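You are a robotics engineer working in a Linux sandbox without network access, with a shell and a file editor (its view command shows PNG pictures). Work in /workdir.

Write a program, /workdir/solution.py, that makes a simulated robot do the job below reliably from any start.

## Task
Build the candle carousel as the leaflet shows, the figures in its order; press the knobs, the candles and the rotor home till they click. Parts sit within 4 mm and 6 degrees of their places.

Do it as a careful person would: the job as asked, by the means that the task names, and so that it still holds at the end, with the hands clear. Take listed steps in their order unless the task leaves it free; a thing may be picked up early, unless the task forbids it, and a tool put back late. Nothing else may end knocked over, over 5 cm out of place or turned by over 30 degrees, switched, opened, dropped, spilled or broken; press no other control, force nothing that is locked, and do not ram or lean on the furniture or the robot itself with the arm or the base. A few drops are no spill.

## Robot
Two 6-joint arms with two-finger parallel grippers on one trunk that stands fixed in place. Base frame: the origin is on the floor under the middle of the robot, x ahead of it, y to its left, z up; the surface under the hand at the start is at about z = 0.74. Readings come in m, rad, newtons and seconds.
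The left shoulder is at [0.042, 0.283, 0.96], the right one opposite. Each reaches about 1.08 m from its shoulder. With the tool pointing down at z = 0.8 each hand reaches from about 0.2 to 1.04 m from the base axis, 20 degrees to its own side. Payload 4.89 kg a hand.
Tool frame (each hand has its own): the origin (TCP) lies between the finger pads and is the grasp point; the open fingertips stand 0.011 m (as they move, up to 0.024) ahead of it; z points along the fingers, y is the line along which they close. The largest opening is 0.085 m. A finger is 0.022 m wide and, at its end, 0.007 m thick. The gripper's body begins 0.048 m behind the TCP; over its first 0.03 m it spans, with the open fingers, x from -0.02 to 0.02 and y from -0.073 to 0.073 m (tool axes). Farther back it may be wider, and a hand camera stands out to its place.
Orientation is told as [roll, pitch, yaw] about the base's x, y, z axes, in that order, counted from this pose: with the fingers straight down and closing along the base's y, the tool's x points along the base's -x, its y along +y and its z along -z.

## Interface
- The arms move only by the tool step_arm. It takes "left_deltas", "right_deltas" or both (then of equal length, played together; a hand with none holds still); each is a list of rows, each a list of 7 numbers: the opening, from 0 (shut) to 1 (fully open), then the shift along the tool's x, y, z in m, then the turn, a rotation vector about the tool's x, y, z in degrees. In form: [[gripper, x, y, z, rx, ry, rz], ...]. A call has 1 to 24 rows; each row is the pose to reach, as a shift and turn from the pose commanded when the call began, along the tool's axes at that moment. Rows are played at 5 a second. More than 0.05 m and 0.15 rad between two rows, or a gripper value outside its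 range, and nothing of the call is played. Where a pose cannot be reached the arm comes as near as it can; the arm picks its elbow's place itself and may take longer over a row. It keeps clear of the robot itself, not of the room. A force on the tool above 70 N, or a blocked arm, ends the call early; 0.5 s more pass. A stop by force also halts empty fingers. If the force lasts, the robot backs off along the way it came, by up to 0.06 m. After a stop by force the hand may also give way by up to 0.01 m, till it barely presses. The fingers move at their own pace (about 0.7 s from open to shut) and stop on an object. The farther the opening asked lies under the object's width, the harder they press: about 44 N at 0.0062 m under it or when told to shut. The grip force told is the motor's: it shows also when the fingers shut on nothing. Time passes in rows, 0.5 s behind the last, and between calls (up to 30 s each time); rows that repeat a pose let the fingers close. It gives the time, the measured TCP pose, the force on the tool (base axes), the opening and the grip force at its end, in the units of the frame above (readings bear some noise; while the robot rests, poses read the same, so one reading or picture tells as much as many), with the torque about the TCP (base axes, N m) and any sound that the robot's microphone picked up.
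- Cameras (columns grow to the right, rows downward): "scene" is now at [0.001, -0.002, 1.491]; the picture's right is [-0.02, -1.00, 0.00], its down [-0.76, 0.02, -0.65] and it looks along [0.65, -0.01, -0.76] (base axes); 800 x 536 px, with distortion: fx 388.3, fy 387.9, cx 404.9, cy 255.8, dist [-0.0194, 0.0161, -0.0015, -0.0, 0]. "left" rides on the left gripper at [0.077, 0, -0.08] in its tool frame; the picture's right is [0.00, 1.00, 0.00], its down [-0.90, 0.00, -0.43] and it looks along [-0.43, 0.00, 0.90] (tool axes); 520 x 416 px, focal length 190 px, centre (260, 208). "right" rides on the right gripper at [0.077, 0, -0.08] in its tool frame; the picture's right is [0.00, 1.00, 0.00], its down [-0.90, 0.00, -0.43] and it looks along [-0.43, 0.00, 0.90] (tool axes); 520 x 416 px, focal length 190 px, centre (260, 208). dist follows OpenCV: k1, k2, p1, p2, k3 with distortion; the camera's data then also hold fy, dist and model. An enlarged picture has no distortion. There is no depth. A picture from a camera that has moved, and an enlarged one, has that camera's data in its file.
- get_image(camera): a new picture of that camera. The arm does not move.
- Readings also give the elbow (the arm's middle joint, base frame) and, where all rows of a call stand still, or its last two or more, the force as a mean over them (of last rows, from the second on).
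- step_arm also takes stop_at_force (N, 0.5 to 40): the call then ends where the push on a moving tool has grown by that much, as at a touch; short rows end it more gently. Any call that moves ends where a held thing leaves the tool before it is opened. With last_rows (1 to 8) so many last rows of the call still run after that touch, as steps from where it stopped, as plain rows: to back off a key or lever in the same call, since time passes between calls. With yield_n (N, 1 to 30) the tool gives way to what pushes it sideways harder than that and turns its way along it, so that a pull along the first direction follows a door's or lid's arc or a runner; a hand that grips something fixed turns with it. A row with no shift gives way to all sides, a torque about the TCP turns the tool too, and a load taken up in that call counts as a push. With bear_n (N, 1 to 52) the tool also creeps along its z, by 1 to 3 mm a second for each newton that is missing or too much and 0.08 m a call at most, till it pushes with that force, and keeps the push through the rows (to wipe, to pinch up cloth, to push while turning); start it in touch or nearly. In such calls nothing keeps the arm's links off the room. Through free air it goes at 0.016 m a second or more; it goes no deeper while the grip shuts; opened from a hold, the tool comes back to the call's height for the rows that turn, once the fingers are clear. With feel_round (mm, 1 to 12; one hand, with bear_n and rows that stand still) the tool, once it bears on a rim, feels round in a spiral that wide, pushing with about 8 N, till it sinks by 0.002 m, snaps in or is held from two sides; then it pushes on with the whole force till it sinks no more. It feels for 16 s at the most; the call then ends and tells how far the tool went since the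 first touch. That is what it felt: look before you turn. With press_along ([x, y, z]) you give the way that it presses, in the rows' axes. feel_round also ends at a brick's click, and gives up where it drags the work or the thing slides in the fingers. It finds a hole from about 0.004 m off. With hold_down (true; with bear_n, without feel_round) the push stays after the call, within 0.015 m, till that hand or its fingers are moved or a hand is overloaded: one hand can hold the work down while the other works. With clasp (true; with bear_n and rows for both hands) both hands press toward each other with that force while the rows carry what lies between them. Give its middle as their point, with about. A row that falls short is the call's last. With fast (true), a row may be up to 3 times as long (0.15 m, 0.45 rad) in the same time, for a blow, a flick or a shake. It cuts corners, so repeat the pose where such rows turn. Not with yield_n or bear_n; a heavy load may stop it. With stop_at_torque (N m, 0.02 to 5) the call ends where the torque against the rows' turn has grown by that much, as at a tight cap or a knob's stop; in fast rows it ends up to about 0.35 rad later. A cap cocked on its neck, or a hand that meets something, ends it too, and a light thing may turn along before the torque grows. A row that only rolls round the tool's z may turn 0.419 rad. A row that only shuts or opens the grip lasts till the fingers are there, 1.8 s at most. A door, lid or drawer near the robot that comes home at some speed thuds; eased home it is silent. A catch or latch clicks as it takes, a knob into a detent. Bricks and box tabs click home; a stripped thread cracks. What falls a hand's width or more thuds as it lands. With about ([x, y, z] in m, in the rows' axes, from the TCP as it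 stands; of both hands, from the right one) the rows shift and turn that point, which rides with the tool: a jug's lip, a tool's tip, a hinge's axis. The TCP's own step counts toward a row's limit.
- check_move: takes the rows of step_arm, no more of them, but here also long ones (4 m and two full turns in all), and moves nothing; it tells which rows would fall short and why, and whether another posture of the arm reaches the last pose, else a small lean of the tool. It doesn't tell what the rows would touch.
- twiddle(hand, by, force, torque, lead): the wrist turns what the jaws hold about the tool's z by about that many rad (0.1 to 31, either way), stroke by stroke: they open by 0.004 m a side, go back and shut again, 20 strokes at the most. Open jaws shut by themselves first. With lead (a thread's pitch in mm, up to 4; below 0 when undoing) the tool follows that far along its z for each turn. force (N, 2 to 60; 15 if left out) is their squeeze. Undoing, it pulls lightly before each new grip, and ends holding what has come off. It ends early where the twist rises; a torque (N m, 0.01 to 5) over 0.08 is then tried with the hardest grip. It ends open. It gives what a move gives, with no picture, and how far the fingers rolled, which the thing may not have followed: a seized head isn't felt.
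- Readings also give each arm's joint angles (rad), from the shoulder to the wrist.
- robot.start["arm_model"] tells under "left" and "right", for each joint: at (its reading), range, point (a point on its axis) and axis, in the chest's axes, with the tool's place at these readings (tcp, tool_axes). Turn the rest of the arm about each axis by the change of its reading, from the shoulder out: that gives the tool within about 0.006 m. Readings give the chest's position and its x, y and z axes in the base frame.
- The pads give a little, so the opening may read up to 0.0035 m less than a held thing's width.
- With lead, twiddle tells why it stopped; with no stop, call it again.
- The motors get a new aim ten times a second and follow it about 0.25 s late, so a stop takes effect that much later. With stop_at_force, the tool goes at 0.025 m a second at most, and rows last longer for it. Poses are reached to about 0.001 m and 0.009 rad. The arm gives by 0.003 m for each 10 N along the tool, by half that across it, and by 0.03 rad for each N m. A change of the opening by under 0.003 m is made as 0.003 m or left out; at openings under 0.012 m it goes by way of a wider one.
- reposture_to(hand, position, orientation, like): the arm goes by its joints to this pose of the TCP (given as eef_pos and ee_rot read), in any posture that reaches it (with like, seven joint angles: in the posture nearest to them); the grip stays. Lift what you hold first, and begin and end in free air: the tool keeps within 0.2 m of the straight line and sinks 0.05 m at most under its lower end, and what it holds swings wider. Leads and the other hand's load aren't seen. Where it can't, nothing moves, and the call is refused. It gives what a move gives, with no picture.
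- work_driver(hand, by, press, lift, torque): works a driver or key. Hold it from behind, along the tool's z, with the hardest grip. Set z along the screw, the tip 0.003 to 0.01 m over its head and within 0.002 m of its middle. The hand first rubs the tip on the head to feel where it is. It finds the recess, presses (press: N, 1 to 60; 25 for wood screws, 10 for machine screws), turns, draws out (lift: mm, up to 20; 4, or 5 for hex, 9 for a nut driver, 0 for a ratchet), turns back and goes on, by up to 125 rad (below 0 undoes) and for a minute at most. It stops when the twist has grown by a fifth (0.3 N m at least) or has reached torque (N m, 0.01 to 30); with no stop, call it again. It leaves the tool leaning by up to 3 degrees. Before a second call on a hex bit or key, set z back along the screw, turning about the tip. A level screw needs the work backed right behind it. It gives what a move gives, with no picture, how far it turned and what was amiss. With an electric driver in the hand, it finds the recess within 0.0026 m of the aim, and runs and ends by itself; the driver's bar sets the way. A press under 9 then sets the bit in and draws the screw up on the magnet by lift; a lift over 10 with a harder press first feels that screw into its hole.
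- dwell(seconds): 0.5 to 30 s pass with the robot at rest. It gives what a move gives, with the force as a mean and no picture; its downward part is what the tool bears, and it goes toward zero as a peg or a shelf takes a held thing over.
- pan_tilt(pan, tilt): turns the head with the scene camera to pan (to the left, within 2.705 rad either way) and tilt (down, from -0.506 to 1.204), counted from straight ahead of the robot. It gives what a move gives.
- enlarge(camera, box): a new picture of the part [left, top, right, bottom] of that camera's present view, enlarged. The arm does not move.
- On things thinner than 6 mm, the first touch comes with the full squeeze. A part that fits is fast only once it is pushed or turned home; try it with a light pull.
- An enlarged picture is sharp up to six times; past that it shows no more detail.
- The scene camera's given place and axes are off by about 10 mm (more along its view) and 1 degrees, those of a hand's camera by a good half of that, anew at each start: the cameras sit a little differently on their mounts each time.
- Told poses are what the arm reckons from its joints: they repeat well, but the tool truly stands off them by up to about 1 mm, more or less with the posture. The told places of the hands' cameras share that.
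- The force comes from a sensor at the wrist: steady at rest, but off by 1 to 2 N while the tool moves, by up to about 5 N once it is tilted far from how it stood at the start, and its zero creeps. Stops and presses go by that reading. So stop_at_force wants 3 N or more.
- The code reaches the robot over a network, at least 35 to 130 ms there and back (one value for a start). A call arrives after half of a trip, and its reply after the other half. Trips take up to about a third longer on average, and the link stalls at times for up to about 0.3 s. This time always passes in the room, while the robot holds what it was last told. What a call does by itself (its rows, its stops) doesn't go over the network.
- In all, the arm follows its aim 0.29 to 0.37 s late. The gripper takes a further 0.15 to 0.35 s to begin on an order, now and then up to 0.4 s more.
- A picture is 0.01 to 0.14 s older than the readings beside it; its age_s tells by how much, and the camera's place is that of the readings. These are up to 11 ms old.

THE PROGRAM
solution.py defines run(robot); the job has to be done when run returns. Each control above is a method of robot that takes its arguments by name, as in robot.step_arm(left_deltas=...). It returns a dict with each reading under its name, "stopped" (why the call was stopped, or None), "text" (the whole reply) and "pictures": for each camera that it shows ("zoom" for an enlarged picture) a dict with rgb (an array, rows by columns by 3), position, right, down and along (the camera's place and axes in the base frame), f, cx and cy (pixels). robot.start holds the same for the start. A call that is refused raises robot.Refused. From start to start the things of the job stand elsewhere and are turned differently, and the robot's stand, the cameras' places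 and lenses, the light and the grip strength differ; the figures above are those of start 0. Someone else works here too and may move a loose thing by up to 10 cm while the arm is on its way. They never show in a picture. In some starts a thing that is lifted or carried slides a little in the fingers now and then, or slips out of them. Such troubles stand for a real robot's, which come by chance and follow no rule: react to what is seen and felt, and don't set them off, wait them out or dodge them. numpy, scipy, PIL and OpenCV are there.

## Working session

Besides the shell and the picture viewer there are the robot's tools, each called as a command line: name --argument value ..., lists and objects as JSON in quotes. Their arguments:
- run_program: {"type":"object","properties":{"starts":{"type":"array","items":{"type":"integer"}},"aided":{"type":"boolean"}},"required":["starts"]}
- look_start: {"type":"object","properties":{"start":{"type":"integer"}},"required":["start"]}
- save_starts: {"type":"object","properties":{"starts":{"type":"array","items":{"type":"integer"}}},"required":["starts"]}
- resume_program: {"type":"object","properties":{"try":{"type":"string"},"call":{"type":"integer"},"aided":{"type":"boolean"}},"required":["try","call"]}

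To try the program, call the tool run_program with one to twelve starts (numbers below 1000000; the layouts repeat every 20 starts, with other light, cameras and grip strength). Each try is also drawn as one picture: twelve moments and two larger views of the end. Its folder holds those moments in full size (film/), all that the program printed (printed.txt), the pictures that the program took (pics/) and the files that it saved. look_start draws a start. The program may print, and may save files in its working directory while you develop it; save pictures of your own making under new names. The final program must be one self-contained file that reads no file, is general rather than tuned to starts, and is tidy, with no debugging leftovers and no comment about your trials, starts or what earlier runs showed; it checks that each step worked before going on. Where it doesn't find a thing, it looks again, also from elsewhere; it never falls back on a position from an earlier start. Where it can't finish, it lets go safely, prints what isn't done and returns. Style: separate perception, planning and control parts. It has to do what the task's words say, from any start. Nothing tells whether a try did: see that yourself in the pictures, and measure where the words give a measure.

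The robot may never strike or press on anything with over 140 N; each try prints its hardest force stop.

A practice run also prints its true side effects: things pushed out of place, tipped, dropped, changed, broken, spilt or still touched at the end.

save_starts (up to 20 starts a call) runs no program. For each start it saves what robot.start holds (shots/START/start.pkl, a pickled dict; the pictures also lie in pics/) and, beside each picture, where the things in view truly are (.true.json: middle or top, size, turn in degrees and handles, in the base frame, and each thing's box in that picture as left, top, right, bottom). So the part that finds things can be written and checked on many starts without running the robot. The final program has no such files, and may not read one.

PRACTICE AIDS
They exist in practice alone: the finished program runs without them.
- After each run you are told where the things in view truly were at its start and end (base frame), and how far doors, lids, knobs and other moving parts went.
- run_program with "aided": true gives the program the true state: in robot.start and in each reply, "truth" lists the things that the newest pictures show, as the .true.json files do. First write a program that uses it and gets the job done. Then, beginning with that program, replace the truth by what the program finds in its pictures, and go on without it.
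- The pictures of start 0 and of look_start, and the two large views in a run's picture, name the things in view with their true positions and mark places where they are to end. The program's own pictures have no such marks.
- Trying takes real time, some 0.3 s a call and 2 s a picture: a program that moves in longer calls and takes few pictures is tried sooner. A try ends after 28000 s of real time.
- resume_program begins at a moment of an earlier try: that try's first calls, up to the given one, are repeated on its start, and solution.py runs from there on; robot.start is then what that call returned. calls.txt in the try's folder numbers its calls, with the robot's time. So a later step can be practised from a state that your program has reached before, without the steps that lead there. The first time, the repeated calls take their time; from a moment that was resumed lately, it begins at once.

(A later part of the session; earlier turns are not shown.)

```bash
cd /workdir; cat src/search.py src/fallen.py
```

```text
from vision import *
# ======================================================================================
# Perception, part 2: searching the table for things.
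# ======================================================================================

TABLE_HEIGHT = 0.74
WORK_AREA = np.array([(0.2, -0.75), (1.15, 0.75)])

# How far the base's pose may be off (m, rad). Close views cannot tell its turn from a roll of the camera.
ROUGH_BASE_DOUBT = (0.02, 0.02, 0.0003, 0.001, 0.001, 0.05)
CLOSE_BASE_DOUBT = (0.02, 0.02, 0.002, 0.001, 0.001, 0.0002)


def table_grid(area, spacing, height):
    xs, ys = (np.arange(low, high, spacing) for low, high in area.T)
    return np.stack(np.meshgrid(xs, ys, [height], indexing="ij"), axis=-1)[:, :, 0]


def table_tone(views):
    """The commonest tone in the middle of the table."""
    grid = table_grid(np.array([(0.35, -0.45), (0.85, 0.45)]), 0.01, TABLE_HEIGHT)
    pixels = [view.project(grid) for view in views]
    tones = np.vstack([tone_of(lookup(view.rgb, at[view.shows(at)])) for view, at in zip(views, pixels)])
    tone = np.median(tones, axis=0)
    for _ in range(6):
        tone = np.median(tones[np.all(np.abs(tones - tone) < (0.4, 0.08, 0.1), axis=1)], axis=0)
    return tone


def colour_sums(name, points, views):
    """How much of a colour the views see at each point, and how many of them see the point."""
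    total, count = np.zeros((2, *points.shape[:-1]), np.float32)
    for view in views:
        pixels = view.project(points)
        seen = view.shows(pixels)
        seen[seen] = lookup(view.masked, pixels[seen]) == 0
        total[seen] += lookup(view.colour(name), pixels[seen])
        count += seen
    return total, count


def colour_scores(kind, poses, views):
    """How well the colours fit a thing of this kind at each pose: 1 at best, 0 on the bare table."""
    if len(poses) > 4000:
        return np.concatenate([colour_scores(kind, half, views) for half in np.array_split(poses, 2)])

    def share(name, points):
        world = (points * MM) @ poses[:, :3, :3].transpose(0, 2, 1) + poses[:, None, :3, 3]
        total, count = colour_sums(name, world, views)
        return total / (count + 0.06 * np.sqrt(len(views))), count > 0

    marks = np.mean([share(*mark)[0].mean(axis=1) for mark in kind.marks], axis=0)
    spill, seen = share(*kind.margins)
    return marks - spill.sum(axis=1) / np.maximum(seen.sum(axis=1), 1)


@functools.lru_cache
def lying_pose(kind):
    """How a round part lies on its side: its top toward x, its middle over the origin."""
    weight = np.average(kind.cloud[:, 2], weights=np.hypot(*kind.cloud[:, :2].T)) * UP
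    choices = [turn([0, angle * DEG, 0]) for angle in np.arange(80, 110, 0.25)]
    axes = max(choices, key=lambda axes: ((kind.cloud - weight) @ axes[2]).min())
    return make_pose(-(axes @ kind.middle) * (1, 1, 0) - UP * (kind.cloud @ axes[2]).min(), axes)


def resting_poses(kind, lying, spacing):
    """The ways in which a thing can rest with its middle over the origin."""
    if lying:
        count = int(np.clip(np.pi * kind.height / spacing, 16, 72))
        return np.array([upright((0, 0, 0), yaw) @ lying_pose(kind) for yaw in np.arange(count) * 2 * np.pi / count])
    period = 2 * np.pi / max(kind.symmetry, 1)
    count = int(period * kind.radius / spacing / 1.5) if kind.symmetry and not kind.wheel else 1
    return np.array([upright((0, 0, 0), yaw) for yaw in np.arange(count) * period / count])


def even_odds(points):
    return 1.0


def candidates(kind, lying, views, floor, limit, area=WORK_AREA, odds=even_odds):
    """The poses in which the colours look most like a thing of this kind, best first; odds: a weight for each place."""
    spacing = np.clip(kind.radius / 10, 3 * MM, 20 * MM)
    rests = resting_poses(kind, lying, spacing)
    marks, margins = (transform(rests[0], points * MM) for _, points in (kind.marks[0], kind.margins))
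    core, rim = (points[np.hypot(*points[:, :2].T).argmin()] for points in (marks, margins))
    grid = table_grid(area, spacing, floor)
    total, count = colour_sums(kind.marks[0][0], grid + UP * core[2], views)
    inside = ndimage.maximum_filter(total / (count + 0.1), 2 * round(np.hypot(*core[:2]) / spacing) + 1)
    outside = ndimage.minimum_filter(total / (count + 0.1), 2 * round(np.hypot(*rim[:2]) / spacing) + 5)
    spots = grid[inside - outside > 0.3]
    if not len(spots):
        return []
    poses = np.tile(rests, (len(spots), 1, 1, 1))
    poses[:, :, :3, 3] += spots[:, None]
    poses = poses.reshape(-1, 4, 4)
    middles, found = poses[:, :3, :3] @ kind.middle + poses[:, :3, 3], []
    scores = colour_scores(kind, poses, views)
    scores *= (scores > 0.1) * odds(middles)
    while len(found) < limit and scores.max() > 0:
        best = scores.argmax()
        found.append(poses[best])
        scores[np.linalg.norm(middles - middles[best], axis=1) < max(kind.radius, kind.height / 2 * lying, 15 * MM)] = 0
    return found


def aligned(kind, pose, views, reach, others=(), turn_known=True):
    """The pose slid over the table by up to `reach`, and turned, till its outline lies on edges."""
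    step, middle = reach / 3, transform(pose, kind.middle)
    slides = [(row, 3) for row in shifts((step, 0, 0), (0, step, 0))]
    if not (kind.symmetry or lies(pose)):
        return best_aligned(kind, pose_grid(pose, *slides), views, step, others)[1]
    swing = min(step / max(kind.radius, kind.height / 2), 8 * DEG)
    sweep = (turns(pose, middle, UP * swing)[0], 3)
    pose = best_aligned(kind, pose_grid(pose, *slides, sweep), views, step, others)[1]
    if kind.wheel and not turn_known:
        sweep = (np.r_[0, 0, 0, UP * 2.5 * DEG], 4)
        starts = [pose @ upright((0, 0, 0), yaw) for yaw in np.arange(0, 2 * np.pi / kind.symmetry, 22.5 * DEG)]
        slides = [(row / 2, 1) for row, _ in slides]
        pose = max((best_aligned(kind, pose_grid(start, *slides, sweep), views, step, others) for start in starts),
                   key=lambda found: found[0])[1]
    return pose


def table_freedom(thing, reach):
    """How a thing that rests on a level surface may be off."""
    freedom = shifts((reach, 0, 0), (0, reach, 0), (0, 0, 1.2 * MM))
    if thing.kind.symmetry or lies(thing.pose):
        freedom = np.vstack([freedom, turns(thing.pose, thing.middle, UP * 10 * DEG)])
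    return freedom


def sharpen(thing, views, reach, others=(), turn_known=True):
    """Measures a resting thing that is within `reach` of where it is thought to be."""
    start = Thing(thing.kind, aligned(thing.kind, thing.pose, views, reach, others, turn_known))
    return fit(start, views, table_freedom(start, reach), slack=reach / 2, others=others)


def nearest_turn(thing, pose):
    """Of the poses in which a thing looks the same, the one that is turned most like this pose."""
    yaw = heading((inverse(thing.pose) @ pose)[:3, 0])
    left_over = wrap(yaw, 2 * np.pi / thing.kind.symmetry) if thing.kind.symmetry else 0
    return thing.pose @ upright((0, 0, 0), yaw - left_over)


def find_base(cameras, views):
    """Finds the base and uses it to correct the cameras' mounts."""
    for camera in cameras:
        camera.table_tone = table_tone([view for view in views if view.camera is camera])
    for rough in candidates(BASE, False, views, TABLE_HEIGHT, 3):
        sightings = []
        for camera in cameras:
            own = [view for view in views if view.camera is camera]
            camera.correction = np.eye(4)
            base = Thing(BASE, aligned(BASE, rough, own, 18 * MM, turn_known=False))
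            for slack in (12 * MM, 4 * MM):
                base = calibrate(own, base, slack, ROUGH_BASE_DOUBT)
            sightings += [(view, base) for view in own if view.shows(view.project(base.middle))]
        for _, seen in sightings:
            seen.pose = nearest_turn(seen, base.pose)
        base = calibrate(views, base, 3 * MM, ROUGH_BASE_DOUBT, sightings)
        if base.quality > 0.7:
            return base
    return None


def recalibrate(views, base):
    """Corrects a camera's mount anew, from close views of the base."""
    sightings = []
    for view in views:
        sweeps = [(row, 4) for row in shifts(*np.eye(3) * 3 * MM)]
        start = Thing(BASE, best_aligned(BASE, pose_grid(base.pose, *sweeps), [view], 3 * MM)[1])
        seen = fit(start, [view], np.diag([0.005] * 3 + [0.02] * 3), slack=3 * MM)
        if seen.quality > 0.7:
            sightings.append((view, seen))
    return calibrate(views, base, 2 * MM, CLOSE_BASE_DOUBT, sightings)


def table_top(views, floor):
    """A grid over the table's plane, and which of its points are on the table."""
    grid = table_grid(WORK_AREA + [(-0.1, -0.25), (0.1, 0.25)], 5 * MM, floor)
    total, count = colour_sums("table", grid, views)
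    labels, _ = ndimage.label(ndimage.binary_opening(total > 0.6 * count + 0.1, iterations=2))
    bare = labels == np.bincount(labels[labels > 0]).argmax()
    hull = cv2.convexHull(cv2.findNonZero(bare.astype(np.uint8)))
    return grid, cv2.fillConvexPoly(np.zeros(bare.shape, np.uint8), hull, 1) > 0


def find_stands(views, grid, on_table, known):
    """The leaflet stands: oblongs of paper on the table, with a sheet that leans one way or the other.

    A known stand stays unless it is seen better, or elsewhere.
    """
    total, count = colour_sums("paper", grid, views)
    paper = ndimage.binary_opening(ndimage.binary_fill_holes((total > 0.6 * count) & on_table), np.ones((9, 9)))
    found, stands = [], []
    for contour in cv2.findContours(paper.astype(np.uint8), cv2.RETR_EXTERNAL, cv2.CHAIN_APPROX_NONE)[0]:
        columns, rows = cv2.approxPolyDP(contour, 2.5, True)[:, 0].T
        corners = grid[rows, columns]
        for start, end in zip(corners, np.roll(corners, 1, axis=0)):
            if np.linalg.norm(end - start) < 0.15:
                continue
            for corner, other, side in itertools.product((start, end), (start, end), (-1, 1)):
                along = unit(other - corner)
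                middle = corner + STAND_PLATE.half[1] * along + STAND_PLATE.half[0] * side * np.cross(UP, along)
                pose = upright(middle, heading(along) + np.pi / 2)
                covered = STAND_PLATE.distance(transform(inverse(pose), grid[::3, ::3])) < 1 * MM
                if along.any() and covered.any() and paper[::3, ::3][covered].mean() > 0.6:
                    found += [sharpen(Thing(STAND, pose @ upright((0, 0, 0), half)), views, 15 * MM)
                              for half in (0, np.pi)]
    known = [replace(stand, quality=0.7) for stand in known]
    for stand in sorted(found + known, key=lambda stand: -stand.quality):
        if stand.quality > 0.65 and all(np.linalg.norm(stand.middle - other.middle) > 0.4 for other in stands):
            stands.append(stand)
    return stands


def find_part(kind, views, floor, others, area=WORK_AREA, odds=even_odds):
    """The likeliest thing of this kind that stands on the table, or None; a knob lies on its side."""
    lying, found = kind is KNOB, []
    for rough in candidates(kind, lying, views, floor, 2 if kind in (BASE, RACK) else 3, area, odds):
        middle = make_pose(transform(rough, kind.middle))
        for yaw in (0, np.pi) if lying else (0,):
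            pose = middle @ upright((0, 0, 0), yaw) @ inverse(middle) @ rough
            found.append(sharpen(Thing(kind, pose), views, max(6 * MM, kind.radius / 7), others, turn_known=False))
    return likeliest(found, views, 0.25, odds)


def closest_views(views, point, count=10):
    showing = [view for view in views if view.shows(view.project(point), 10)]
    return sorted(showing, key=lambda view: view.pixel_size(point))[:count]


def top_contrast(thing, views):
    """How much the hole or the wick that marks a thing's top stands out."""
    if not thing.kind.telltale:
        return 0.0
    height, radius = thing.kind.telltale
    spot, ring = (transform(thing.pose, circle(each, height) * MM) for each in (0.6, radius))
    tones = [[lookup(view.smooth(1.0), view.project(points)) for points in (spot, ring)]
             for view in closest_views(views, thing.middle)]
    return np.mean([np.linalg.norm(inner - np.median(outer, axis=0), axis=1).max() for inner, outer in tones] or 0)


def likeliest(things, views, least, odds):
    """Of the things that look at least so much like their kind, the likeliest; or None."""
    scores = {thing: likeness(thing, views) * (1 + top_contrast(thing, views)) for thing in things}
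    good = [thing for thing in things if scores[thing] > least]
    return max(good, key=lambda thing: scores[thing] * odds(thing.middle), default=None)


def likeness(thing, views):
    return thing.quality * colour_scores(thing.kind, thing.pose[None], views)[0]


def find_clutter(views, grid, on_table):
    """Points that fill whatever else stands on the table: no view sees the table's colour through them."""
    total, count = colour_sums("table", grid + UP * 3 * MM, views)
    covered = ndimage.binary_opening((total < 0.35 * count) & ndimage.binary_erosion(on_table, iterations=3))
    layer, points = grid[::2, ::2][covered[::2, ::2]] + UP * 3 * MM, [np.zeros((0, 3))]
    for _ in range(20):
        points.append(layer)
        layer = layer + UP * 15 * MM
        total, count = colour_sums("table", layer, views)
        layer = layer[total < 0.35 * count]
    return np.vstack([*points, *(each + UP * 12 * MM for each in points)])
from search import *
# ======================================================================================
# Perception, part 3: searching for a part that has fallen, and may rest anyhow on anything.
# ======================================================================================

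FALL_HEIGHTS = np.arange(4, 110, 4) * MM
WHEEL_LEANS, OTHER_LEANS = np.array([0, 25, 50]) * DEG, np.array([0, 90]) * DEG


def coloured_spots(kind, views, floor, area, others):
    """Points over an area at which the views agree on this kind's colour, and how well; none on other things."""
    spots = np.vstack([table_grid(area, 4 * MM, floor + height).reshape(-1, 3) for height in FALL_HEIGHTS])
    total, count = colour_sums(kind.colour, spots, views)
    shares = total / (count + 1)
    spots, shares = spots[shares > 0.3], shares[shares > 0.3]
    apart = cKDTree(np.vstack([other.cloud for other in others])).query(spots)[0] > 4 * MM
    return spots[apart], shares[apart]


def posed(kind, axes, spots):
    """Poses with these axes that put the middle of a kind's main colour on these spots."""
    poses = np.tile(np.eye(4), (len(axes), 1, 1))
    poses[:, :3, :3], poses[:, :3, 3] = axes, spots - axes @ kind.core
    return poses


def best_coloured(kind, lean, spots, shares, views, floor, limit):
    """The poses that lean about so much and fit the colours best: many are drawn at random, and a few improved."""
    random = np.random.default_rng(0)
    count = int(np.clip(20 * len(spots) * kind.length / 0.05, 3000, 30000))
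    angles = random.uniform(-np.pi, np.pi, (count, 3)) * (1, 0, 1) + np.outer(random.normal(lean, 10 * DEG, count), (0, 1, 0))
    cores = random.choice(spots, count, p=shares ** 4 / np.sum(shares ** 4))
    poses = posed(kind, Rotation.from_euler("ZYZ", angles).as_matrix(), cores)
    poses = poses[np.minimum(poses[:, 2, 3], poses[:, 2, 3] + poses[:, 2, 2] * kind.height) > floor - 6 * MM]
    scores, found = colour_scores(kind, poses, views), []
    while len(found) < limit and scores.max(initial=0) > 0.1:
        pose = poses[scores.argmax()]
        for spread in np.array([5, 5, 3, 3, 2, 1]) * MM:
            steps = random.normal(0, spread, (200, 6)) * np.linspace(0, 1, 200)[:, None] ** 0.3
            trials = posed(kind, Rotation.from_rotvec(2 * steps[:, 3:] / kind.length).as_matrix() @ pose[:3, :3],
                           transform(pose, kind.core) + steps[:, :3])
            pose = trials[colour_scores(kind, trials, views).argmax()]
        found.append(pose)
        gaps = poses[:, :3, :3] @ kind.core + poses[:, :3, 3] - transform(poses[scores.argmax()], kind.core)
        scores[np.linalg.norm(gaps, axis=1) < max(kind.length / 4, 12 * MM)] = 0
    return found


def measure_freely(thing, views, others):
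    """Measures a thing that may be a few millimetres off in every way."""
    kind, pose = thing.kind, thing.pose
    if kind.wheel:
        sweeps = zip(turns(pose, transform(pose, kind.core), *pose[:3, :3].T * 5 * DEG), (4, 4, 36 // kind.symmetry))
        pose = best_aligned(kind, pose_grid(pose, *sweeps), views, 4 * MM, others)[1]
        pose = aligned(kind, pose, views, 6 * MM, others, turn_known=False)
    for step in (2 * MM, 1 * MM):
        x, y, z = pose[:3, :3].T * step
        swings = turns(pose, transform(pose, kind.middle), *(2 * np.array([x, y, z]) / kind.length))
        along, across, spin = ((x, (z, y), swings[1:]) if kind is CROSSBAR else (z, (x, y), swings[:2]))
        for sweeps in ([(shifts(along)[0], 7)], [(row, 2) for row in (*shifts(*across), *spin)]):
            pose = best_aligned(kind, pose_grid(pose, *sweeps), views, step, others)[1]
    swing = min(6 * MM / kind.length, 10 * DEG)
    freedom = np.vstack([shifts(*np.eye(3) * 3 * MM), turns(pose, transform(pose, kind.middle), *np.eye(3) * swing)])
    seen = fit(Thing(kind, pose), views, freedom, slack=2 * MM, others=others)
    if lean_of(seen.pose) < 6 * DEG:
        level = Thing(kind, upright(seen.middle - kind.middle, heading(seen.pose[:3, 0])))
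        level = fit(level, views, table_freedom(level, 2 * MM), others=others)
        return level if level.quality > seen.quality - 0.03 else seen
    return seen


def look_alikes(thing):
    """The poses that a thing's own may be mistaken for."""
    kind, axes = thing.kind, thing.pose[:3, :3]
    if kind is CROSSBAR:
        flat = about_z(heading(axes[:, 0])) @ turn([0, -np.arcsin(axes[2, 0]), 0])
        choices = [flat, flat @ turn([np.pi / 2, 0, 0])]
    elif kind.height < 3 * kind.radius:
        choices = [np.eye(3), END_OVER_END, *(about_z(k * np.pi / 4) @ turn([0, np.pi / 2, 0]) for k in range(8))]
    else:
        choices = [axes @ END_OVER_END]
    return [] if kind.wheel else [make_pose(thing.middle - axes @ kind.middle, axes) for axes in choices]


def merit(thing, views):
    """How well a thing fits the views, by its edges, its colours and the mark on its top."""
    if thing.kind is not BEARING and stands_on_head(thing.pose):
        return 0.0
    return thing.quality + 0.5 * (likeness(thing, views) + top_contrast(thing, views))


def measure_anyhow(kind, pose, views, others):
    middle = transform(pose, kind.middle)
    near = [other for other in others if np.linalg.norm(other.middle - middle) < 0.12 + other.kind.length / 2]
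    return measure_freely(Thing(kind, pose), closest_views(views, middle), near)


def is_plausible(thing, views, floor):
    """Whether a thing is not sunk into the table, and shows in enough views to tell how far off it is."""
    return thing.cloud[:, 2].min() > floor - 8 * MM and len(closest_views(views, thing.middle)) >= min(len(views), 2)


def best_way_round(thing, views, floor, others):
    """The thing measured in that of its look-alike poses which fits best; None if none fits."""
    best = max((measure_anyhow(thing.kind, pose, views, others) for pose in (thing.pose, *look_alikes(thing))),
               key=lambda seen: merit(seen, views))
    return best if best.quality > 0.55 and likeness(best, views) > 0.15 and is_plausible(best, views, floor) else None


def find_fallen(kind, views, floor, others, area, odds=even_odds, hints=()):
    """The likeliest thing of this kind over an area, apart from the other things, or None; hints: poses to try."""
    spots, shares = coloured_spots(kind, views, floor, area, others)
    shares, limit = shares * odds(spots) ** 0.5, 2 + round(np.prod(area[1] - area[0]) / 0.25)
    roughs = list(hints)
    for lean in (WHEEL_LEANS if kind.wheel else OTHER_LEANS) if len(spots) else ():
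        roughs += best_coloured(kind, lean, spots, shares, views, floor, limit)
    if kind.length < 0.07:
        roughs += candidates(kind, True, views, floor, limit, area, odds)
    found = [measure_anyhow(kind, pose, views, others) for pose in roughs]
    best = likeliest([thing for thing in found if is_plausible(thing, views, floor)], views, 0.1, odds)
    return best and best_way_round(best, views, floor, others)
```

```bash
cd /workdir; cat src/scene.py
```

```text
from fallen import *
# ======================================================================================
# Perception, part 4: keeping track of the build, the loose parts and what a hand holds.
# ======================================================================================

SEEN, MISSING = 0.5, 0.35
ROLLING_REACH, KIT_REACH = 0.25, 0.55


def drift(kind, first, second):
    """How far a thing's ends (and its rim, unless it is round) lie apart in two poses."""
    ends = np.array([0 * UP, kind.height * UP] + [(kind.radius, 0, 0)] * bool(kind.symmetry))
    return np.linalg.norm(transform(first, ends) - transform(second, ends), axis=1).max()


def is_in_view(thing, views, others):
    return sum(len(view.outline(thing.kind, thing.pose, others)[0]) for view in views) >= 25


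def measure_resting(part, views, others, floor):
    """Measures a loose part from close by; a tall one may lean, and one that has fallen may be propped up."""
    pose, kind = part.pose, part.kind
    flat = upright(np.r_[part.middle[:2], floor], heading(pose[:3, 2])) @ lying_pose(kind)
    if lies(pose) and drift(kind, flat, pose) < 6 * MM:
        starts = [nudged(flat, turns(flat, part.middle, UP * yaw)[0]) for yaw in np.arange(8 if kind is KNOB else 1) * np.pi / 4]
        leans = [unit(np.cross(pose[:3, 2], UP)) * 0.4 * MM / kind.height]
    elif lean_of(pose) > 3 * DEG:
        starts, leans = [pose], np.eye(3)[:2] * 2 * DEG
    else:
        starts, leans = [pose], np.eye(3)[:2] * (0.5 if kind in (SPINDLE, POST, CANDLE) else 0.05) * DEG
    sightings = [sharpen(Thing(kind, start), views, 6 * MM, others, turn_known=False) for start in starts]
    part = max(sightings, key=lambda seen: seen.quality)
    return fit(part, views, np.vstack([table_freedom(part, MM), turns(part.pose, part.middle, *leans)]), others=others)


def measure_seated(part, views, others, proud, sway):
    """Measures a built part, which may be turned and, if `proud`, not be down; a tall one's top may be `sway` off."""
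    kind, pose, foot = part.kind, part.pose, part.pose[:3, 3]
    x, y, z = pose[:3, :3].T
    if kind in (SPINDLE, POST):
        swing = 2 * MM / kind.height
        sweeps = [(row, round(sway / (2 * MM))) for row in turns(pose, foot, x * swing, y * swing)]
        pose = best_aligned(kind, pose_grid(pose, *sweeps), views, 2 * MM, others, pull=3)[1]
    elif kind is TURNTABLE and not proud:
        sweeps = zip(np.vstack([shifts(x * MM, y * MM), turns(pose, foot, x * 1.3 * DEG, y * 1.3 * DEG)]), (1, 1, 6, 6))
        pose = best_aligned(kind, pose_grid(pose, *sweeps), views, MM, others, pull=3)[1]
    else:
        sweeps = zip(shifts(x * MM, y * MM, z * MM), (2, 2, 8 * proud))
        pose = best_aligned(kind, pose_grid(shifted(pose, z * 5 * MM * proud), *sweeps), views, MM, others, pull=3)[1]
    lean = {TURNTABLE: 2.0, BEARING: 0.1}.get(kind, 1.0) * DEG
    freedom = np.vstack([shifts(x * 0.5 * MM, y * 0.5 * MM, z * (0.5 if proud else 0.05) * MM),
                         turns(pose, pose[:3, 3], x * lean, y * lean, z * (3 if kind.symmetry else 0.01) * DEG)])
    return fit(Thing(kind, pose), views, freedom, slack=2.5 * MM, others=others)


def measure_tipped(turntable, place, views, others):
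    """Measures the turntable, which tips and turns at the lightest touch, most exactly at the peg at this place."""
    pose = turntable.pose
    pivot, outward = transform(pose, -UP * 12 * MM), unit(pose[:3, :3] @ (place * (1, 1, 0)))
    onward = np.cross(pose[:3, 2], outward)
    ways = np.vstack([turns(pose, pivot, onward * 0.7 * DEG, outward * 0.8 * DEG), shifts(outward * MM, onward * MM)])
    start = best_aligned(TURNTABLE, pose_grid(pose, *zip(ways, (10, 4, 2, 1))), views, 0.7 * MM, others, pull=10)[1]
    freedom = np.vstack([ways * [[5], [4], [1], [1]], shifts(UP * 0.3 * MM), turns(pose, pivot, pose[:3, 2] * 2 * DEG)])
    seen = fit(turntable, views, freedom, start, MM, others)
    peg = seen.pose @ upright(place)
    start = best_aligned(PEG, pose_grid(peg, (shifts(onward * 0.5 * MM)[0], 10)), views, 0.5 * MM, others, pull=10)[1]
    found = fit(Thing(PEG, peg), views, shifts(onward * 3 * MM, outward * 0.3 * MM, UP * 0.2 * MM), start, MM, others)
    if found.quality > SEEN:
        yaw = (found.pose - peg)[:3, 3] @ onward / np.hypot(*place[:2])
        seen.pose = seen.pose @ upright((0, 0, 0), yaw)
        seen.pose[:3, 3] += found.pose[:3, 3] - transform(seen.pose, place)
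    return seen


def keeled_bearing(seat, views):
    """The pose of a bearing that is tipped up in its ring, toward where the views show spindle and turntable."""
    pivot = make_pose(transform(seat, BEARING.middle) + UP * 3 * MM)
    swings = np.vstack([circle(lean, 0, 6 * lean) for lean in range(12, 42)]) * DEG
    poses = np.array([pivot @ make_pose(axes=turn(swing)) @ make_pose(-BEARING.middle) for swing in swings])
    total, count = colour_sums("white", poses[:, None, :3, 3] + poses[:, None, :3, 2] * np.c_[0.07:0.18:0.01], views)
    disc = make_pose(np.add(SPINDLE_STEP.place, TURNTABLE_STEP.place) * MM)
    return poses[np.argmax(np.mean(total / (count + 1), axis=1) + colour_scores(TURNTABLE, poses @ disc, views))]


def settled_in_hand(part, grasp_point):
    """A part's pose in the tool's frame once the pads have turned it flush and centred it."""
    closing = part.pose[1, :3]
    if part.kind is CROSSBAR:
        flush = np.array([0, np.sign(closing[1]), 0])
    else:
        flush = unit(closing * ((0, 0, 1) if abs(closing[2]) > 0.7 else (1, 1, 0)))
    axes = part.pose[:3, :3] @ turn(np.cross(flush, closing))
    return make_pose(transform(part.pose, grasp_point) * (1, 0, 1) - axes @ grasp_point, axes)


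def measure_gripped(load, view):
    """Measures a part (given in the tool's frame) that the pads have shut on, but not yet lifted."""
    part = Thing(load.kind, view.tool @ load.pose)
    x, y, z, pivot = view.tool[:3].T
    spin = 4 * DEG if part.kind.wheel else 0.2 * DEG
    freedom = np.vstack([shifts(np.cross(y, UP) * 0.5 * MM, y * 0.3 * MM, z * 0.3 * MM, UP * 0.2 * MM),
                         turns(part.pose, pivot, y * 0.2 * DEG, np.cross(y, UP) * 0.2 * DEG),
                         turns(part.pose, part.middle, UP * spin)])
    seen = fit(part, [view], freedom, slack=2 * MM)
    return Thing(load.kind, inverse(view.tool) @ seen.pose, seen.quality)


def measure_held(load, view):
    """Measures a carried part (given in the tool's frame), which may have slid and swung between the pads."""
    part, (x, y, z, pivot) = Thing(load.kind, view.tool @ load.pose), view.tool[:3].T
    pivot = pivot + 12 * MM * z

    def refined(start, play):
        freedom = np.vstack([shifts(x * play, y * 0.1 * MM, z * play),
                             turns(start, pivot, x * 0.2 * DEG, y * play / 0.03, z * 0.2 * DEG)])
        return fit(part, [view], freedom, start)

    swing = np.clip(1.2 * MM / np.linalg.norm(part.cloud - pivot, axis=1).max(), 0.5 * DEG, 3 * DEG)
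    sweeps = zip(np.vstack([shifts(x * MM, z * MM), turns(part.pose, pivot, y * swing)]), (8, 12, 8))
    still = refined(part.pose, 0.25 * MM)
    slid = refined(best_aligned(part.kind, pose_grid(part.pose, *sweeps), [view], 1.2 * MM, pull=5)[1], 2 * MM)
    seen = slid if slid.quality > still.quality + 0.15 else still
    if load.kind is CROSSBAR:
        seen = fit(seen, [view], turns(seen.pose, pivot, y * 2 * DEG))
    return Thing(load.kind, inverse(view.tool) @ seen.pose, seen.quality)


class Scene:
    """What is known of the table: the base, the parts built onto it (by step), the loose parts and the rest.

    checked: the built steps whose parts have been seen to be home; lost: parts where they were last known to be;
    headroom: how tall those may stand, till they have been looked for; refuted: where close views showed no part.
    """

    def __init__(self, base):
        self.base, self.floor = base, base.pose[2, 3]
        self.built, self.pressed, self.checked, self.loose = {}, {}, set(), []
        self.lost, self.refuted, self.headroom, self.reach = [], [], 0.0, ROLLING_REACH
        self.rack, self.stands = None, []
        self.clutter = self.places = np.zeros((0, 3))

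    @property
    def open_steps(self):
        return [step for step in LEAFLET if step not in self.built or step.clicks and step not in self.pressed]

    @property
    def front(self):
        """The way from the base toward the robot."""
        return unit(self.base.middle * (-1, -1, 0))

    @property
    def figures(self):
        return [step for step in FIGURE_STEPS if step in self.built]

    @property
    def is_keeled_over(self):
        return TURNTABLE_STEP in self.built and lean_of(self.built[SPINDLE_STEP].pose) > 10 * DEG

    @property
    def racked(self):
        return [part for part in self.loose if self.rack and not lies(part.pose)
                and RACK.hull.distance(transform(inverse(self.rack.pose), part.pose[:3, 3])) < 0]

    @property
    def things(self):
        return [self.base, *self.built.values(), *self.loose, *self.stands, *([self.rack] if self.rack else [])]

    @property
    def build_cloud(self):
        return np.vstack([thing.cloud for thing in (self.base, *self.built.values())])

    @property
    def wanted(self):
        """The kinds of the parts that are still to be built in, but whose place is not known."""
        known = Counter(part.kind for part in self.loose)
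        return list((Counter(step.kind for step in LEAFLET if step not in self.built) - known).elements())

    def near(self, point, reach, *besides):
        return [thing for thing in self.things if thing not in besides
                and np.linalg.norm((thing.middle - point)[:2]) < reach + thing.kind.radius]

    def obstacles(self, *besides, sway=True):
        """Points on everything; a free spindle counts with all the room that it may sway in, or else as upright."""
        things = [thing for thing in self.things if thing not in besides]
        if SPINDLE_STEP in self.built and CROSSBAR_STEP not in self.built and not self.is_keeled_over:
            things = [thing for thing in things if sway or thing is not self.built[SPINDLE_STEP]]
            things.append(Thing(SWAY if sway else SPINDLE, self.seat(SPINDLE_STEP)))
        if self.figures == FIGURE_STEPS:
            things.append(Thing(ROUND, self.built[TURNTABLE_STEP].pose))
        return cKDTree(np.vstack([self.clutter, *(thing.cloud for thing in things)]))

    # ---- the build

    def seat(self, step):
        """Where a step's part belongs, given how its host stands; the first figure's peg is to face the front."""
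        host = self.built[step.host] if step.host else self.base
        seat = host.pose @ upright(np.array(step.place) * MM)
        if step is TURNTABLE_STEP:
            return seat @ upright((0, 0, 0), heading(self.front @ seat[:3, :3]) - heading(FIGURE_STEPS[0].place))
        return make_pose(seat[:3, 3], self.base.pose[:3, :3]) if step is SPINDLE_STEP else seat

    def move(self, host, pose):
        """Moves the base (host None) or a built part, with all that it carries."""
        thing = self.built[host] if host else self.base
        change = pose @ inverse(thing.pose)
        thing.pose = pose
        for step, part in self.built.items():
            if step.host is host:
                self.move(step, change @ part.pose)

    def undo(self, host):
        """Strikes a step from the built ones and gives its part; the parts that rest on it count as lost."""
        for step in [step for step in self.built if step.host is host]:
            self.lose(self.undo(step))
        self.pressed.pop(host, None)
        self.checked.discard(host)
        return self.built.pop(host)

    def measure_base(self, views):
        """Measures the base anew; tells whether it was found, or None if the views do not show its place."""
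        views = [view for view in views if view.shows(view.project(self.base.cloud)).mean() > 0.5]
        others = self.near(self.base.middle, 0.15, self.base)
        if not is_in_view(self.base, views, others):
            return None
        seen = sharpen(self.base, views, 4 * MM, others)
        if seen.quality > SEEN:
            self.move(None, seen.pose)
        return bool(seen.quality > SEEN)

    def measure_built(self, step, views, proud=False):
        """Measures a built part anew; tells whether it was found, or None if the views leave that open."""
        part, sway = self.built[step], (28 if step is SPINDLE_STEP else 8 if proud else 2) * MM
        others = self.near(self.base.middle, 0.15, part)
        if step in POST_STEPS or step is SPINDLE_STEP and CROSSBAR_STEP in self.built:
            self.move(step, self.seat(step))
            sway = 2 * MM
        elif step is not SPINDLE_STEP:
            self.sink(step)
        if not is_in_view(part, views, others):
            return None
        if part.kind.wheel:
            self.move(step, self.turned(step, views, others))
        seen = measure_seated(part, views, others, proud, sway)
        if seen.quality > SEEN:
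            self.move(step, seen.pose)
            return True
        return None if seen.quality > MISSING and (step in self.checked or likeness(seen, views) > 0.05) else False

    def measure_peg(self, step, views):
        """Measures the turntable for a figure's step; gives how high that peg is tipped, or None if it is not seen."""
        turntable, place = self.built[TURNTABLE_STEP], np.array(step.place) * MM
        seen = measure_tipped(turntable, place, views, self.near(turntable.middle, 0.15, turntable))
        if seen.quality < MISSING:
            return None
        self.move(TURNTABLE_STEP, seen.pose)
        return seen.pose[2, :2] @ place[:2]

    def turned(self, step, views, others):
        """The turntable's or the rotor's pose after it may have turned by itself; figures tell by how much."""
        part = self.built[step]
        figures = [figure for figure in self.built if figure.host is step]
        if not figures:
            return nearest_turn(Thing(part.kind, aligned(part.kind, part.pose, views, 3 * MM, others, False)), part.pose)
        poses = np.array([part.pose @ upright((0, 0, 0), yaw) for yaw in np.arange(0, 360, 2) * DEG])
        scores = sum(colour_scores(figure.kind, poses @ upright(np.array(figure.place) * MM), views) for figure in figures)
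        return poses[ndimage.gaussian_filter1d(scores, 3, mode="wrap").argmax()]

    def is_home(self, step):
        """Whether a built part is down on its seat and stands straight on it; a figure may have ridden on a little."""
        error, play = inverse(self.seat(step)) @ self.built[step].pose, 2 if step in FIGURE_STEPS else 1
        return np.hypot(*error[:2, 3]) < 3 * MM * play and error[2, 3] < 2.5 * MM * play and lean_of(error) < 7 * DEG

    def is_captive(self, step):
        """Whether a part is known to be home, and cannot leave its seat unless the spindle does."""
        return step in self.checked and SPINDLE_STEP in self.built and (step is BEARING_STEP or step in FIGURE_STEPS)

    def find_base(self, views):
        """Finds the base anew after it has been moved; tells whether it did."""
        base = find_part(BASE, views, self.floor, self.stands)
        if base:
            self.move(None, nearest_turn(base, self.base.pose))
        return bool(base)

    def stand_spindle(self, bearing_pose):
        """Takes the bearing to have this pose, with the spindle straight in it."""
        self.move(BEARING_STEP, bearing_pose)
        self.move(SPINDLE_STEP, bearing_pose @ make_pose(np.array(SPINDLE_STEP.place) * MM))

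    def find_keeled(self, views):
        """Looks whether the spindle has keeled over with its bearing, till the turntable's rim met the base."""
        if TURNTABLE_STEP not in self.built or CROSSBAR_STEP in self.built:
            return False
        before = {step: part.pose for step, part in self.built.items()}
        self.stand_spindle(keeled_bearing(self.seat(BEARING_STEP), views))
        if self.measure_built(SPINDLE_STEP, views) and self.measure_built(TURNTABLE_STEP, views):
            return True
        for step, pose in before.items():
            self.built[step].pose = pose
        return False

    def review_build(self, views):
        """Measures the built parts anew; those that are not home count as loose, or as lost if they are not seen."""
        for step in LEAFLET:
            if step in self.built and not self.is_captive(step):
                found = self.measure_built(step, views, proud=step not in self.checked)
                if not found and step is SPINDLE_STEP and self.find_keeled(views):
                    found = True
                if found and (step in self.checked or self.is_home(step)):
                    self.settle(step)
                elif found is False:
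                    self.lose(self.undo(step))
                elif found and not self.pressed.get(step):
                    self.loose.append(self.undo(step))

    def sink(self, step):
        """Takes a part to be exactly as high as its seat."""
        seat, pose = self.seat(step), self.built[step].pose
        self.move(step, shifted(pose, -seat[:3, 2] * (inverse(seat) @ pose)[2, 3]))

    def settle(self, step):
        """Notes that a part has been seen to be home."""
        self.sink(step)
        self.checked.add(step)

    # ---- the table

    @staticmethod
    def mask(views, things):
        for view in views:
            view.mask(things)

    def mask_alike(self, views, kind):
        self.mask(views, [thing for thing in self.things if thing.kind.colour == kind.colour])

    def lose(self, part):
        self.lost.append(part)
        self.headroom = max(self.headroom, RACK.height + part.kind.length)

    def take_stock(self, views):
        """Brings everything on the table up to date, from views that cover it; gives the lost parts that it found."""
        grid, on_table = table_top(views, self.floor)
        self.stands = find_stands(views, grid, on_table, self.stands)
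        self.mask(views, [self.base, *self.built.values(), *self.stands])
        self.find_rack(views)
        there = [part for part in self.loose
                 if not self.refutals(part.middle) and (part in self.racked or self.is_still_there(part, views))]
        self.lost, self.loose = self.lost + [part for part in self.loose if part not in there], list(there)
        for kind in sorted(self.wanted, key=lambda kind: -kind.length):
            self.loose += filter(None, [self.search(kind, views)])
        self.mask(views, self.things)
        self.places = grid[::4, ::4][ndimage.binary_erosion(on_table, iterations=24)[::4, ::4]]
        clutter = find_clutter(views, grid, on_table)
        known = cKDTree(np.vstack([thing.cloud[:, :2] for thing in (self.base, *self.built.values(), *self.loose)]))
        self.clutter, self.headroom = clutter[known.query(clutter[:, :2])[0] > 10 * MM], 0.0
        return [part for part in self.loose if part not in there and self.last_seen(part.kind)]

    def last_seen(self, kind):
        return [part for part in self.lost if part.kind is kind]

    def refutals(self, points):
        return sum(np.linalg.norm(points - place, axis=-1) < 15 * MM for place in self.refuted)

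    def fall_places(self, kind):
        """Where parts of a kind were lost, but for those that were just not found where they seemed to rest."""
        return [part.middle[:2] for part in self.last_seen(kind) if not self.refutals(part.middle)]

    def odds(self, kind, points):
        """How likely it is that what looks like a part is one: less so far from the base, or from where it fell."""
        beyond = np.maximum(np.linalg.norm(points - self.base.middle, axis=-1) - KIT_REACH, 0)
        rolled = [np.linalg.norm(points[..., :2] - place, axis=-1) for place in self.fall_places(kind)]
        return np.exp(-beyond / 0.15 - np.min(rolled or 0, axis=0) / 0.7) * 0.6 ** self.refutals(points)

    def search(self, kind, views):
        """Looks for a part all over the table, or, if one of its kind has fallen, around there."""
        lost, places, area = self.last_seen(kind), self.fall_places(kind), WORK_AREA
        if places:
            area = np.clip([np.min(places, axis=0) - self.reach, np.max(places, axis=0) + self.reach], *WORK_AREA)
        self.mask(views, self.things)
        odds = functools.partial(self.odds, kind)
        resting = find_part(kind, views, self.floor, self.stands, area, odds)
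        if resting and not lost:
            return resting
        self.mask_alike(views, kind)
        hints = [part.pose for part in lost if all(drift(kind, part.pose, thing.pose) > 10 * MM for thing in self.things)]
        found = filter(None, (resting, find_fallen(kind, views, self.floor, self.things, area, odds, hints)))
        return max(found, key=lambda part: merit(part, views) * odds(part.middle), default=None)

    def confirm(self, part, views):
        """Measures a part that has fallen or may have rolled, in close views; it is lost if they do not show it."""
        if not views:
            return
        self.loose.remove(part)
        self.mask_alike(views, part.kind)
        area = part.middle[:2] + np.c_[-1, 1].T * (part.kind.length / 2 + 0.02)
        seen = (best_way_round(part, views, self.floor, self.things)
                or find_fallen(part.kind, views, self.floor, self.things, area))
        if seen:
            self.loose.insert(0, seen)
            self.refuted = [place for place in self.refuted if np.linalg.norm(place - seen.middle) > 20 * MM]
        else:
            self.lost += [] if self.last_seen(part.kind) else [part]
            self.refuted.append(part.middle)

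    def close_search(self):
        """Forgets where the parts were lost that have been found; the others will be looked for farther off."""
        self.lost = [part for part in self.lost if part.kind in self.wanted]
        self.reach = self.reach + 0.25 if self.lost else ROLLING_REACH

    def is_still_there(self, thing, views):
        return sharpen(thing, views, 3 * MM, self.near(thing.middle, 0.2, thing)).quality > 0.6

    def find_rack(self, views):
        if self.rack and self.is_still_there(self.rack, views):
            return
        rack = find_part(RACK, views, self.floor, self.stands)
        if rack and self.rack:
            for part in self.racked:
                part.pose = rack.pose @ inverse(self.rack.pose) @ part.pose
        elif rack:
            self.loose += [Thing(kind, rack.pose @ upright(np.r_[place, RACK_FLOOR] * MM))
                           for kind in (SPINDLE, POST, CANDLE) for place in RACK_PLACES[kind.name]]
        self.rack = rack or self.rack
```

```bash
cd /workdir; cat src/kinematics.py src/arm.py src/job.py
```

```text
from scene import *
# ======================================================================================
# Planning, part 1: the arm's postures.
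# ======================================================================================

# Beyond these joint angles, or with its wrist nearer to the trunk, an arm may meet the robot itself.
SELF_CLEAR_LIMITS = (0.87, np.inf, 2.65, 4.1, np.inf, np.inf)
TRUNK_ROOM = 0.2


class Kinematics:
    """Elbow-up postures of one arm, measured from the model that the robot tells."""

    def __init__(self, model, chest):
        points, axes = np.array(model["point"]) + chest, np.array(model["axis"])
        self.root, self.side = points[0], np.sign(points[0, 1])
        self.upper_arm, self.forearm = (np.linalg.norm(np.cross(points[b] - points[a], axes[1]))
                                        for a, b in ((1, 3), (3, 4)))
        self.offset, self.shoulder = ((points[joint] - points[0]) @ axes[1] for joint in (6, 1))
        self.wrist = abs((points[6] - points[5]) @ axes[5])
        self.tool = abs((model["tcp"] + chest - points[5]) @ axes[6])
        self.limits = np.delete(np.array(model["range"]), 2, axis=0) + (0.12, -0.12)
        self.limits[:, 1] = np.minimum(self.limits[:, 1], SELF_CLEAR_LIMITS)

    def posture(self, pose, slack=0.0):
        """Joint angles and points along the middle of the links for a tool pose, or None if out of reach.

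        slack: how far the limits are stretched, in radians.
        """
        along = pose[:3, 2]
        centre = pose[:3, 3] - self.tool * along
        span = np.linalg.norm((centre - self.root)[:2])
        if span < 2 * abs(self.offset) or np.hypot(*centre[:2]) < TRUNK_ROOM * (1 - slack):
            return None
        azimuth = heading(centre - self.root) - np.arcsin(self.offset / span)
        ahead, across = about_z(azimuth).T[:2]
        if abs(along @ across) > np.sin(0.96 + slack):
            return None
        swivel = unit(np.cross(along, across))
        wrist = centre - self.wrist * swivel - self.offset * across
        out, rise = (wrist - self.root) @ ahead, (wrist - self.root)[2]
        cosine = (out ** 2 + rise ** 2 - self.upper_arm ** 2 - self.forearm ** 2) / (2 * self.upper_arm * self.forearm)
        if abs(cosine) > np.cos(0.245 - slack):
            return None
        bend = np.arccos(cosine)
        lift = np.arctan2(out, rise) - np.arctan2(self.forearm * np.sin(bend), self.upper_arm + self.forearm * cosine)
        joints = np.array([-self.side * azimuth, lift, bend, lift + bend + np.arctan2(swivel[2], swivel @ ahead),
                           np.arccos(-self.side * along @ across),
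                           -self.side * np.arctan2(swivel @ pose[:3, 1], -swivel @ pose[:3, 0])])
        if np.any(joints < self.limits[:, 0] - slack) or np.any(joints > self.limits[:, 1] + slack):
            return None
        elbow = self.root + self.upper_arm * (np.sin(lift) * ahead + np.cos(lift) * UP)
        inward = np.sign(self.offset) * across
        knee = centre - self.wrist * swivel
        beside = self.shoulder * across - 0.015 * UP
        links = [(self.root + beside, elbow + beside, 14), (elbow, wrist, 14), (wrist - 0.03 * inward, knee, 7),
                 (knee - 0.035 * swivel, centre, 6), (centre - 0.035 * along, centre + 0.06 * along, 4)]
        return joints, np.vstack([np.linspace(*link) for link in links])

    def reaches(self, pose):
        """Whether a pose is at most a little beyond the limits that plans keep to."""
        return self.posture(pose, 0.1) is not None

    def leeway(self, joints):
        """How far a posture is from the nearest limit."""
        return min((joints - self.limits[:, 0]).min(), (self.limits[:, 1] - joints).min(), joints[2] - 0.25)
from planner import *
# ======================================================================================
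# Control, part 1: one arm.
# ======================================================================================

FULL_OPENING = 0.085
ROWS_PER_CALL = 24
SIDE_GIVE = 0.2 * MM
MOST_JOLTS = 3


class Trouble(Exception):
    """Something did not go as planned, so that the step has to be tried anew; `part` is a loose part to look for."""

    def __init__(self, message, part=None):
        super().__init__(message)
        self.part = part


class Slip(Trouble):
    """A part has left the fingers."""


class Arm:
    """Plays paths, keeps track of the commanded pose (`aim`) and of what it holds, and takes pictures.

    target: the pose at which it is about to take or put in a part; failed_at: the targets at which that failed;
    misses: the failures since it took its load; jolts: the calls in a row that an overload has ended.
    """

    def __init__(self, robot, name):
        self.robot, self.name = robot, name
        self.clicked, self.bias, self.pictures, self.jolts = False, np.zeros(3), 0, 0
        self.read(robot.start)
        self.aim, self.opening = self.pose, FULL_OPENING
        self.kinematics = Kinematics(robot.start["arm_model"][name], np.array(robot.start["chest position"]))
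        self.camera = Camera(robot.start["pictures"][name], self.pose)
        self.load = self.load_width = self.taken_from = None
        self.parked, self.target, self.failed_at, self.misses = False, None, [], 0

    @property
    def effort(self):
        return 0.3 * self.parked

    @property
    def carried(self):
        """The load where it is now."""
        return Thing(self.load.kind, self.pose @ self.load.pose)

    def read(self, reply):
        axes = Rotation.from_euler("xyz", reply[f"{self.name}_ee_rot"]).as_matrix() @ tool_axes(0)
        self.pose = make_pose(reply[f"{self.name}_eef_pos"] + self.bias, axes)
        self.force = np.array(reply[f"{self.name}_wrist_force"])
        self.width = reply[f"{self.name}_width"]
        for sound in re.findall(r"snap|click|pop", str(reply.get("heard"))):
            self.clicked = sound != "pop"

    def deltas(self, poses):
        steps = [inverse(self.aim) @ pose for pose in poses]
        rows = [[self.opening / FULL_OPENING, *step[:3, 3], *turn_vector(step[:3, :3]) / DEG] for step in steps]
        return {f"{self.name}_deltas": np.array(rows).tolist()}

    def play(self, poses, **options):
        """Plays one row for each pose, as far as they are within reach; tells whether all of them ran."""
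        if self.jolts >= MOST_JOLTS:
            raise Trouble(f"the {self.name} arm is stuck")
        rows = self.within_reach(poses)
        for first in range(0, len(rows), ROWS_PER_CALL):
            chunk = rows[first:first + ROWS_PER_CALL]
            try:
                reply = self.robot.step_arm(**self.deltas(chunk), **options)
            except self.robot.Refused as refusal:
                raise Trouble(f"a move was refused ({refusal})") from refusal
            self.read(reply)
            felt = reply["stopped"] and "as much as was asked" in reply["stopped"]
            self.aim = self.got_to(chunk[-1]) if felt else self.pose if reply["stopped"] else chunk[-1]
            if self.load and (self.width < 0.45 * self.load_width or "left the tool" in str(reply["stopped"])):
                part, self.load = self.carried, None
                raise Slip(f"the {part.kind.name} slipped out of the fingers", part)
            self.jolts = self.jolts + 1 if reply["stopped"] and not felt else 0
            if reply["stopped"]:
                return False
        return len(rows) == len(poses)

    def within_reach(self, poses):
        reaches = self.kinematics.reaches
        return list(itertools.takewhile(reaches, poses)) if reaches(self.aim) else poses

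    def got_to(self, end):
        """The pose on the way from the aim to `end` that the tool has come to."""
        run = (end - self.aim)[:3, 3]
        return between(self.aim, end, (self.pose - self.aim)[:3, 3] @ run / max(run @ run, 1e-12))

    def move(self, *corners, stride=0.04):
        """Moves through free air and comes to rest."""
        poses = rows_along([self.aim, *corners], stride) + [corners[-1]]
        if len(self.within_reach(poses)) < len(poses):
            raise Trouble("a move is out of reach")
        arrived = self.play(poses)
        miss = np.linalg.norm((self.pose - self.aim)[:3, 3])
        self.aim = between(self.aim, self.pose, 0.25 if miss < 2 * MM else 1.0)
        if not arrived or miss > 5 * MM:
            raise Trouble("the arm did not arrive")

    def feel(self, goal, stride, force):
        """Moves straight toward a pose till something pushes back; tells whether it got there."""
        before, way = self.force, unit((goal - self.aim)[:3, 3])
        arrived = self.play(rows_along([self.aim, goal], stride, stride / 0.1), stop_at_force=force)
        return arrived and (before - self.force) @ way < force / 2

    def steady(self, goal, point):
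        """Nudges the tool so that a point that rides with it comes nearer to where the goal has it."""
        for _ in range(2):
            miss = transform(goal, point) - transform(self.pose, point)
            if np.hypot(*miss[:2]) > 0.45 * MM:
                self.play([shifted(self.aim, 0.8 * miss * (1, 1, 0.5))])

    def sink(self, way, limit):
        """Goes this far in small steps, giving way to side forces; tells whether it did so against less than `limit`."""
        before, end, along = self.force, self.pose[:3, 3] + way, unit(way)
        for _ in range(12):
            push = self.force - before
            if -push @ along > limit:
                break
            if (end - self.pose[:3, 3]) @ along < 0.7 * MM:
                return True
            side = push - (push @ along) * along
            self.play([shifted(self.aim, along * min(1.5 * MM, way @ along) + side * SIDE_GIVE * (np.linalg.norm(side) > 1))])
        return False

    def set_fingers(self, opening):
        self.opening = opening
        self.play([self.aim])

    def view(self, box, through_load=False):
        """An enlarged picture. The told places of tool and camera differ by a fixed bias, which is averaged out here."""
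        picture = self.robot.enlarge(camera=self.name, box=box)["pictures"]["zoom"]
        view = View(picture, self.camera, self.width, None if through_load else self.load)
        self.pictures += 1
        change = (view.tool - self.pose)[:3, 3] / self.pictures
        self.bias, self.pose, self.aim = self.bias + change, shifted(self.pose, change), shifted(self.aim, change)
        return view

    def look_at(self, points, room, through_load=False):
        return self.view(self.camera.box_around(self.pose, points, room), through_load)
from skills import *
# ======================================================================================
# The job: the leaflet step by step, with a fresh look at everything whenever a step fails.
# ======================================================================================

TRIES_PER_STEP = 10
BUILD_HEIGHT = 0.23


class Job(Builder):
    @property
    def working_arm(self):
        return max(self.arms, key=lambda arm: (bool(arm.load), not arm.parked))

    @property
    def open_steps(self):
        return self.scene.open_steps if self.ready else LEAFLET

    def draw_back(self, arm):
        """Takes the hand, with its load, slowly up and out of the work; from the rim of its reach, inward as well."""
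        tops = self.room(arm).tops(arm.aim)
        if not tops:
            arm.feel(at_height(arm.aim, max(SURVEY_HEIGHT - 0.05, arm.aim[2, 3])), 5 * MM, 15)
            middle = make_pose((0.55, 0.25 * arm.kinematics.side, SURVEY_HEIGHT), tool_axes(hand_angles(arm.aim)[0]))
            arm.feel(between(arm.aim, middle, 0.4), 5 * MM, 15)
            return
        top = next((top for top in tops if top[2, 3] > self.scene.floor + BUILD_HEIGHT), tops[-1])
        if top[2, 3] > arm.aim[2, 3]:
            arm.feel(top, 5 * MM, 15)

    def inspect(self, arm):
        """Looks at the build from all round and strikes the steps whose parts are not home; gives the views."""
        scene = self.scene
        for _ in range(2):
            views = self.look_around(arm, scene.build_cloud, INSPECTION_LOOKS)
            if scene.measure_base(views):
                scene.review_build(views)
                self.just_inspected = True
                return views
            scene.find_base(self.look_about(arm, scene.base.middle, 0.22))
        raise Trouble("the base was not found")

    def recover(self, trouble):
        """Takes a fresh look at the build and, unless a part is in hand, at the table."""
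        arm, scene = self.working_arm, self.scene
        if isinstance(trouble, Slip):
            scene.lose(trouble.part)
            scene.lose(Thing(trouble.part.kind, arm.taken_from))
            arm.set_fingers(arm.load_width + RELEASE_PLAY)
        elif arm.target is not None:
            arm.failed_at.append(arm.target)
        arm.target, arm.misses = None, arm.misses + 1
        self.draw_back(arm)
        views = self.look_about(arm, trouble.part.middle, 0.15) if trouble.part else []
        views += self.inspect(arm)
        if scene.is_keeled_over:
            if arm.load:
                self.put_away(arm)
            views = self.inspect(self.right_spindle())
            if scene.is_keeled_over:
                raise Trouble("the spindle has keeled over")
        if not arm.load and (scene.wanted or trouble.part):
            for part in scene.take_stock(views + self.survey()):
                scene.confirm(part, self.look_closely(part))
            scene.close_search()

    def look_closely(self, part):
        """Views of a part from all round, by the arm on its side."""
        arm = max(self.arms, key=lambda arm: arm.kinematics.side * part.middle[1])
        return self.look_around(arm, part.cloud, CLOSE_LOOKS)

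    def work(self):
        """Builds till an inspection finds all parts home, or till a step has failed too often."""
        failures, trouble = Counter(), None
        while max(failures.values(), default=0) < TRIES_PER_STEP:
            try:
                if not self.ready:
                    self.get_ready()
                elif trouble:
                    self.recover(trouble)
                while self.open_steps:
                    self.build(self.open_steps[0])
                self.inspect(self.working_arm)
                if not self.open_steps:
                    return
                raise Trouble("not all parts are home")
            except Trouble as newest:
                print(f"Trouble: {newest}.")
                failures[next(iter(self.open_steps), None)] += 1
                trouble = newest

    def finish(self):
        """Sets down what is still in hand, takes both hands clear, and tells what is left to do."""
        for arm in self.arms * 3:
            try:
                if arm.load:
                    self.put_away(arm)
                self.park(arm)
            except Trouble as trouble:
                print(f"Trouble: {trouble}.")
        left = ", ".join(step.kind.name for step in self.open_steps)
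        print(f"Not done: {left}." if left else "The carousel is built.")


def run(robot):
    job = Job(robot)
    job.work()
    job.finish()
```

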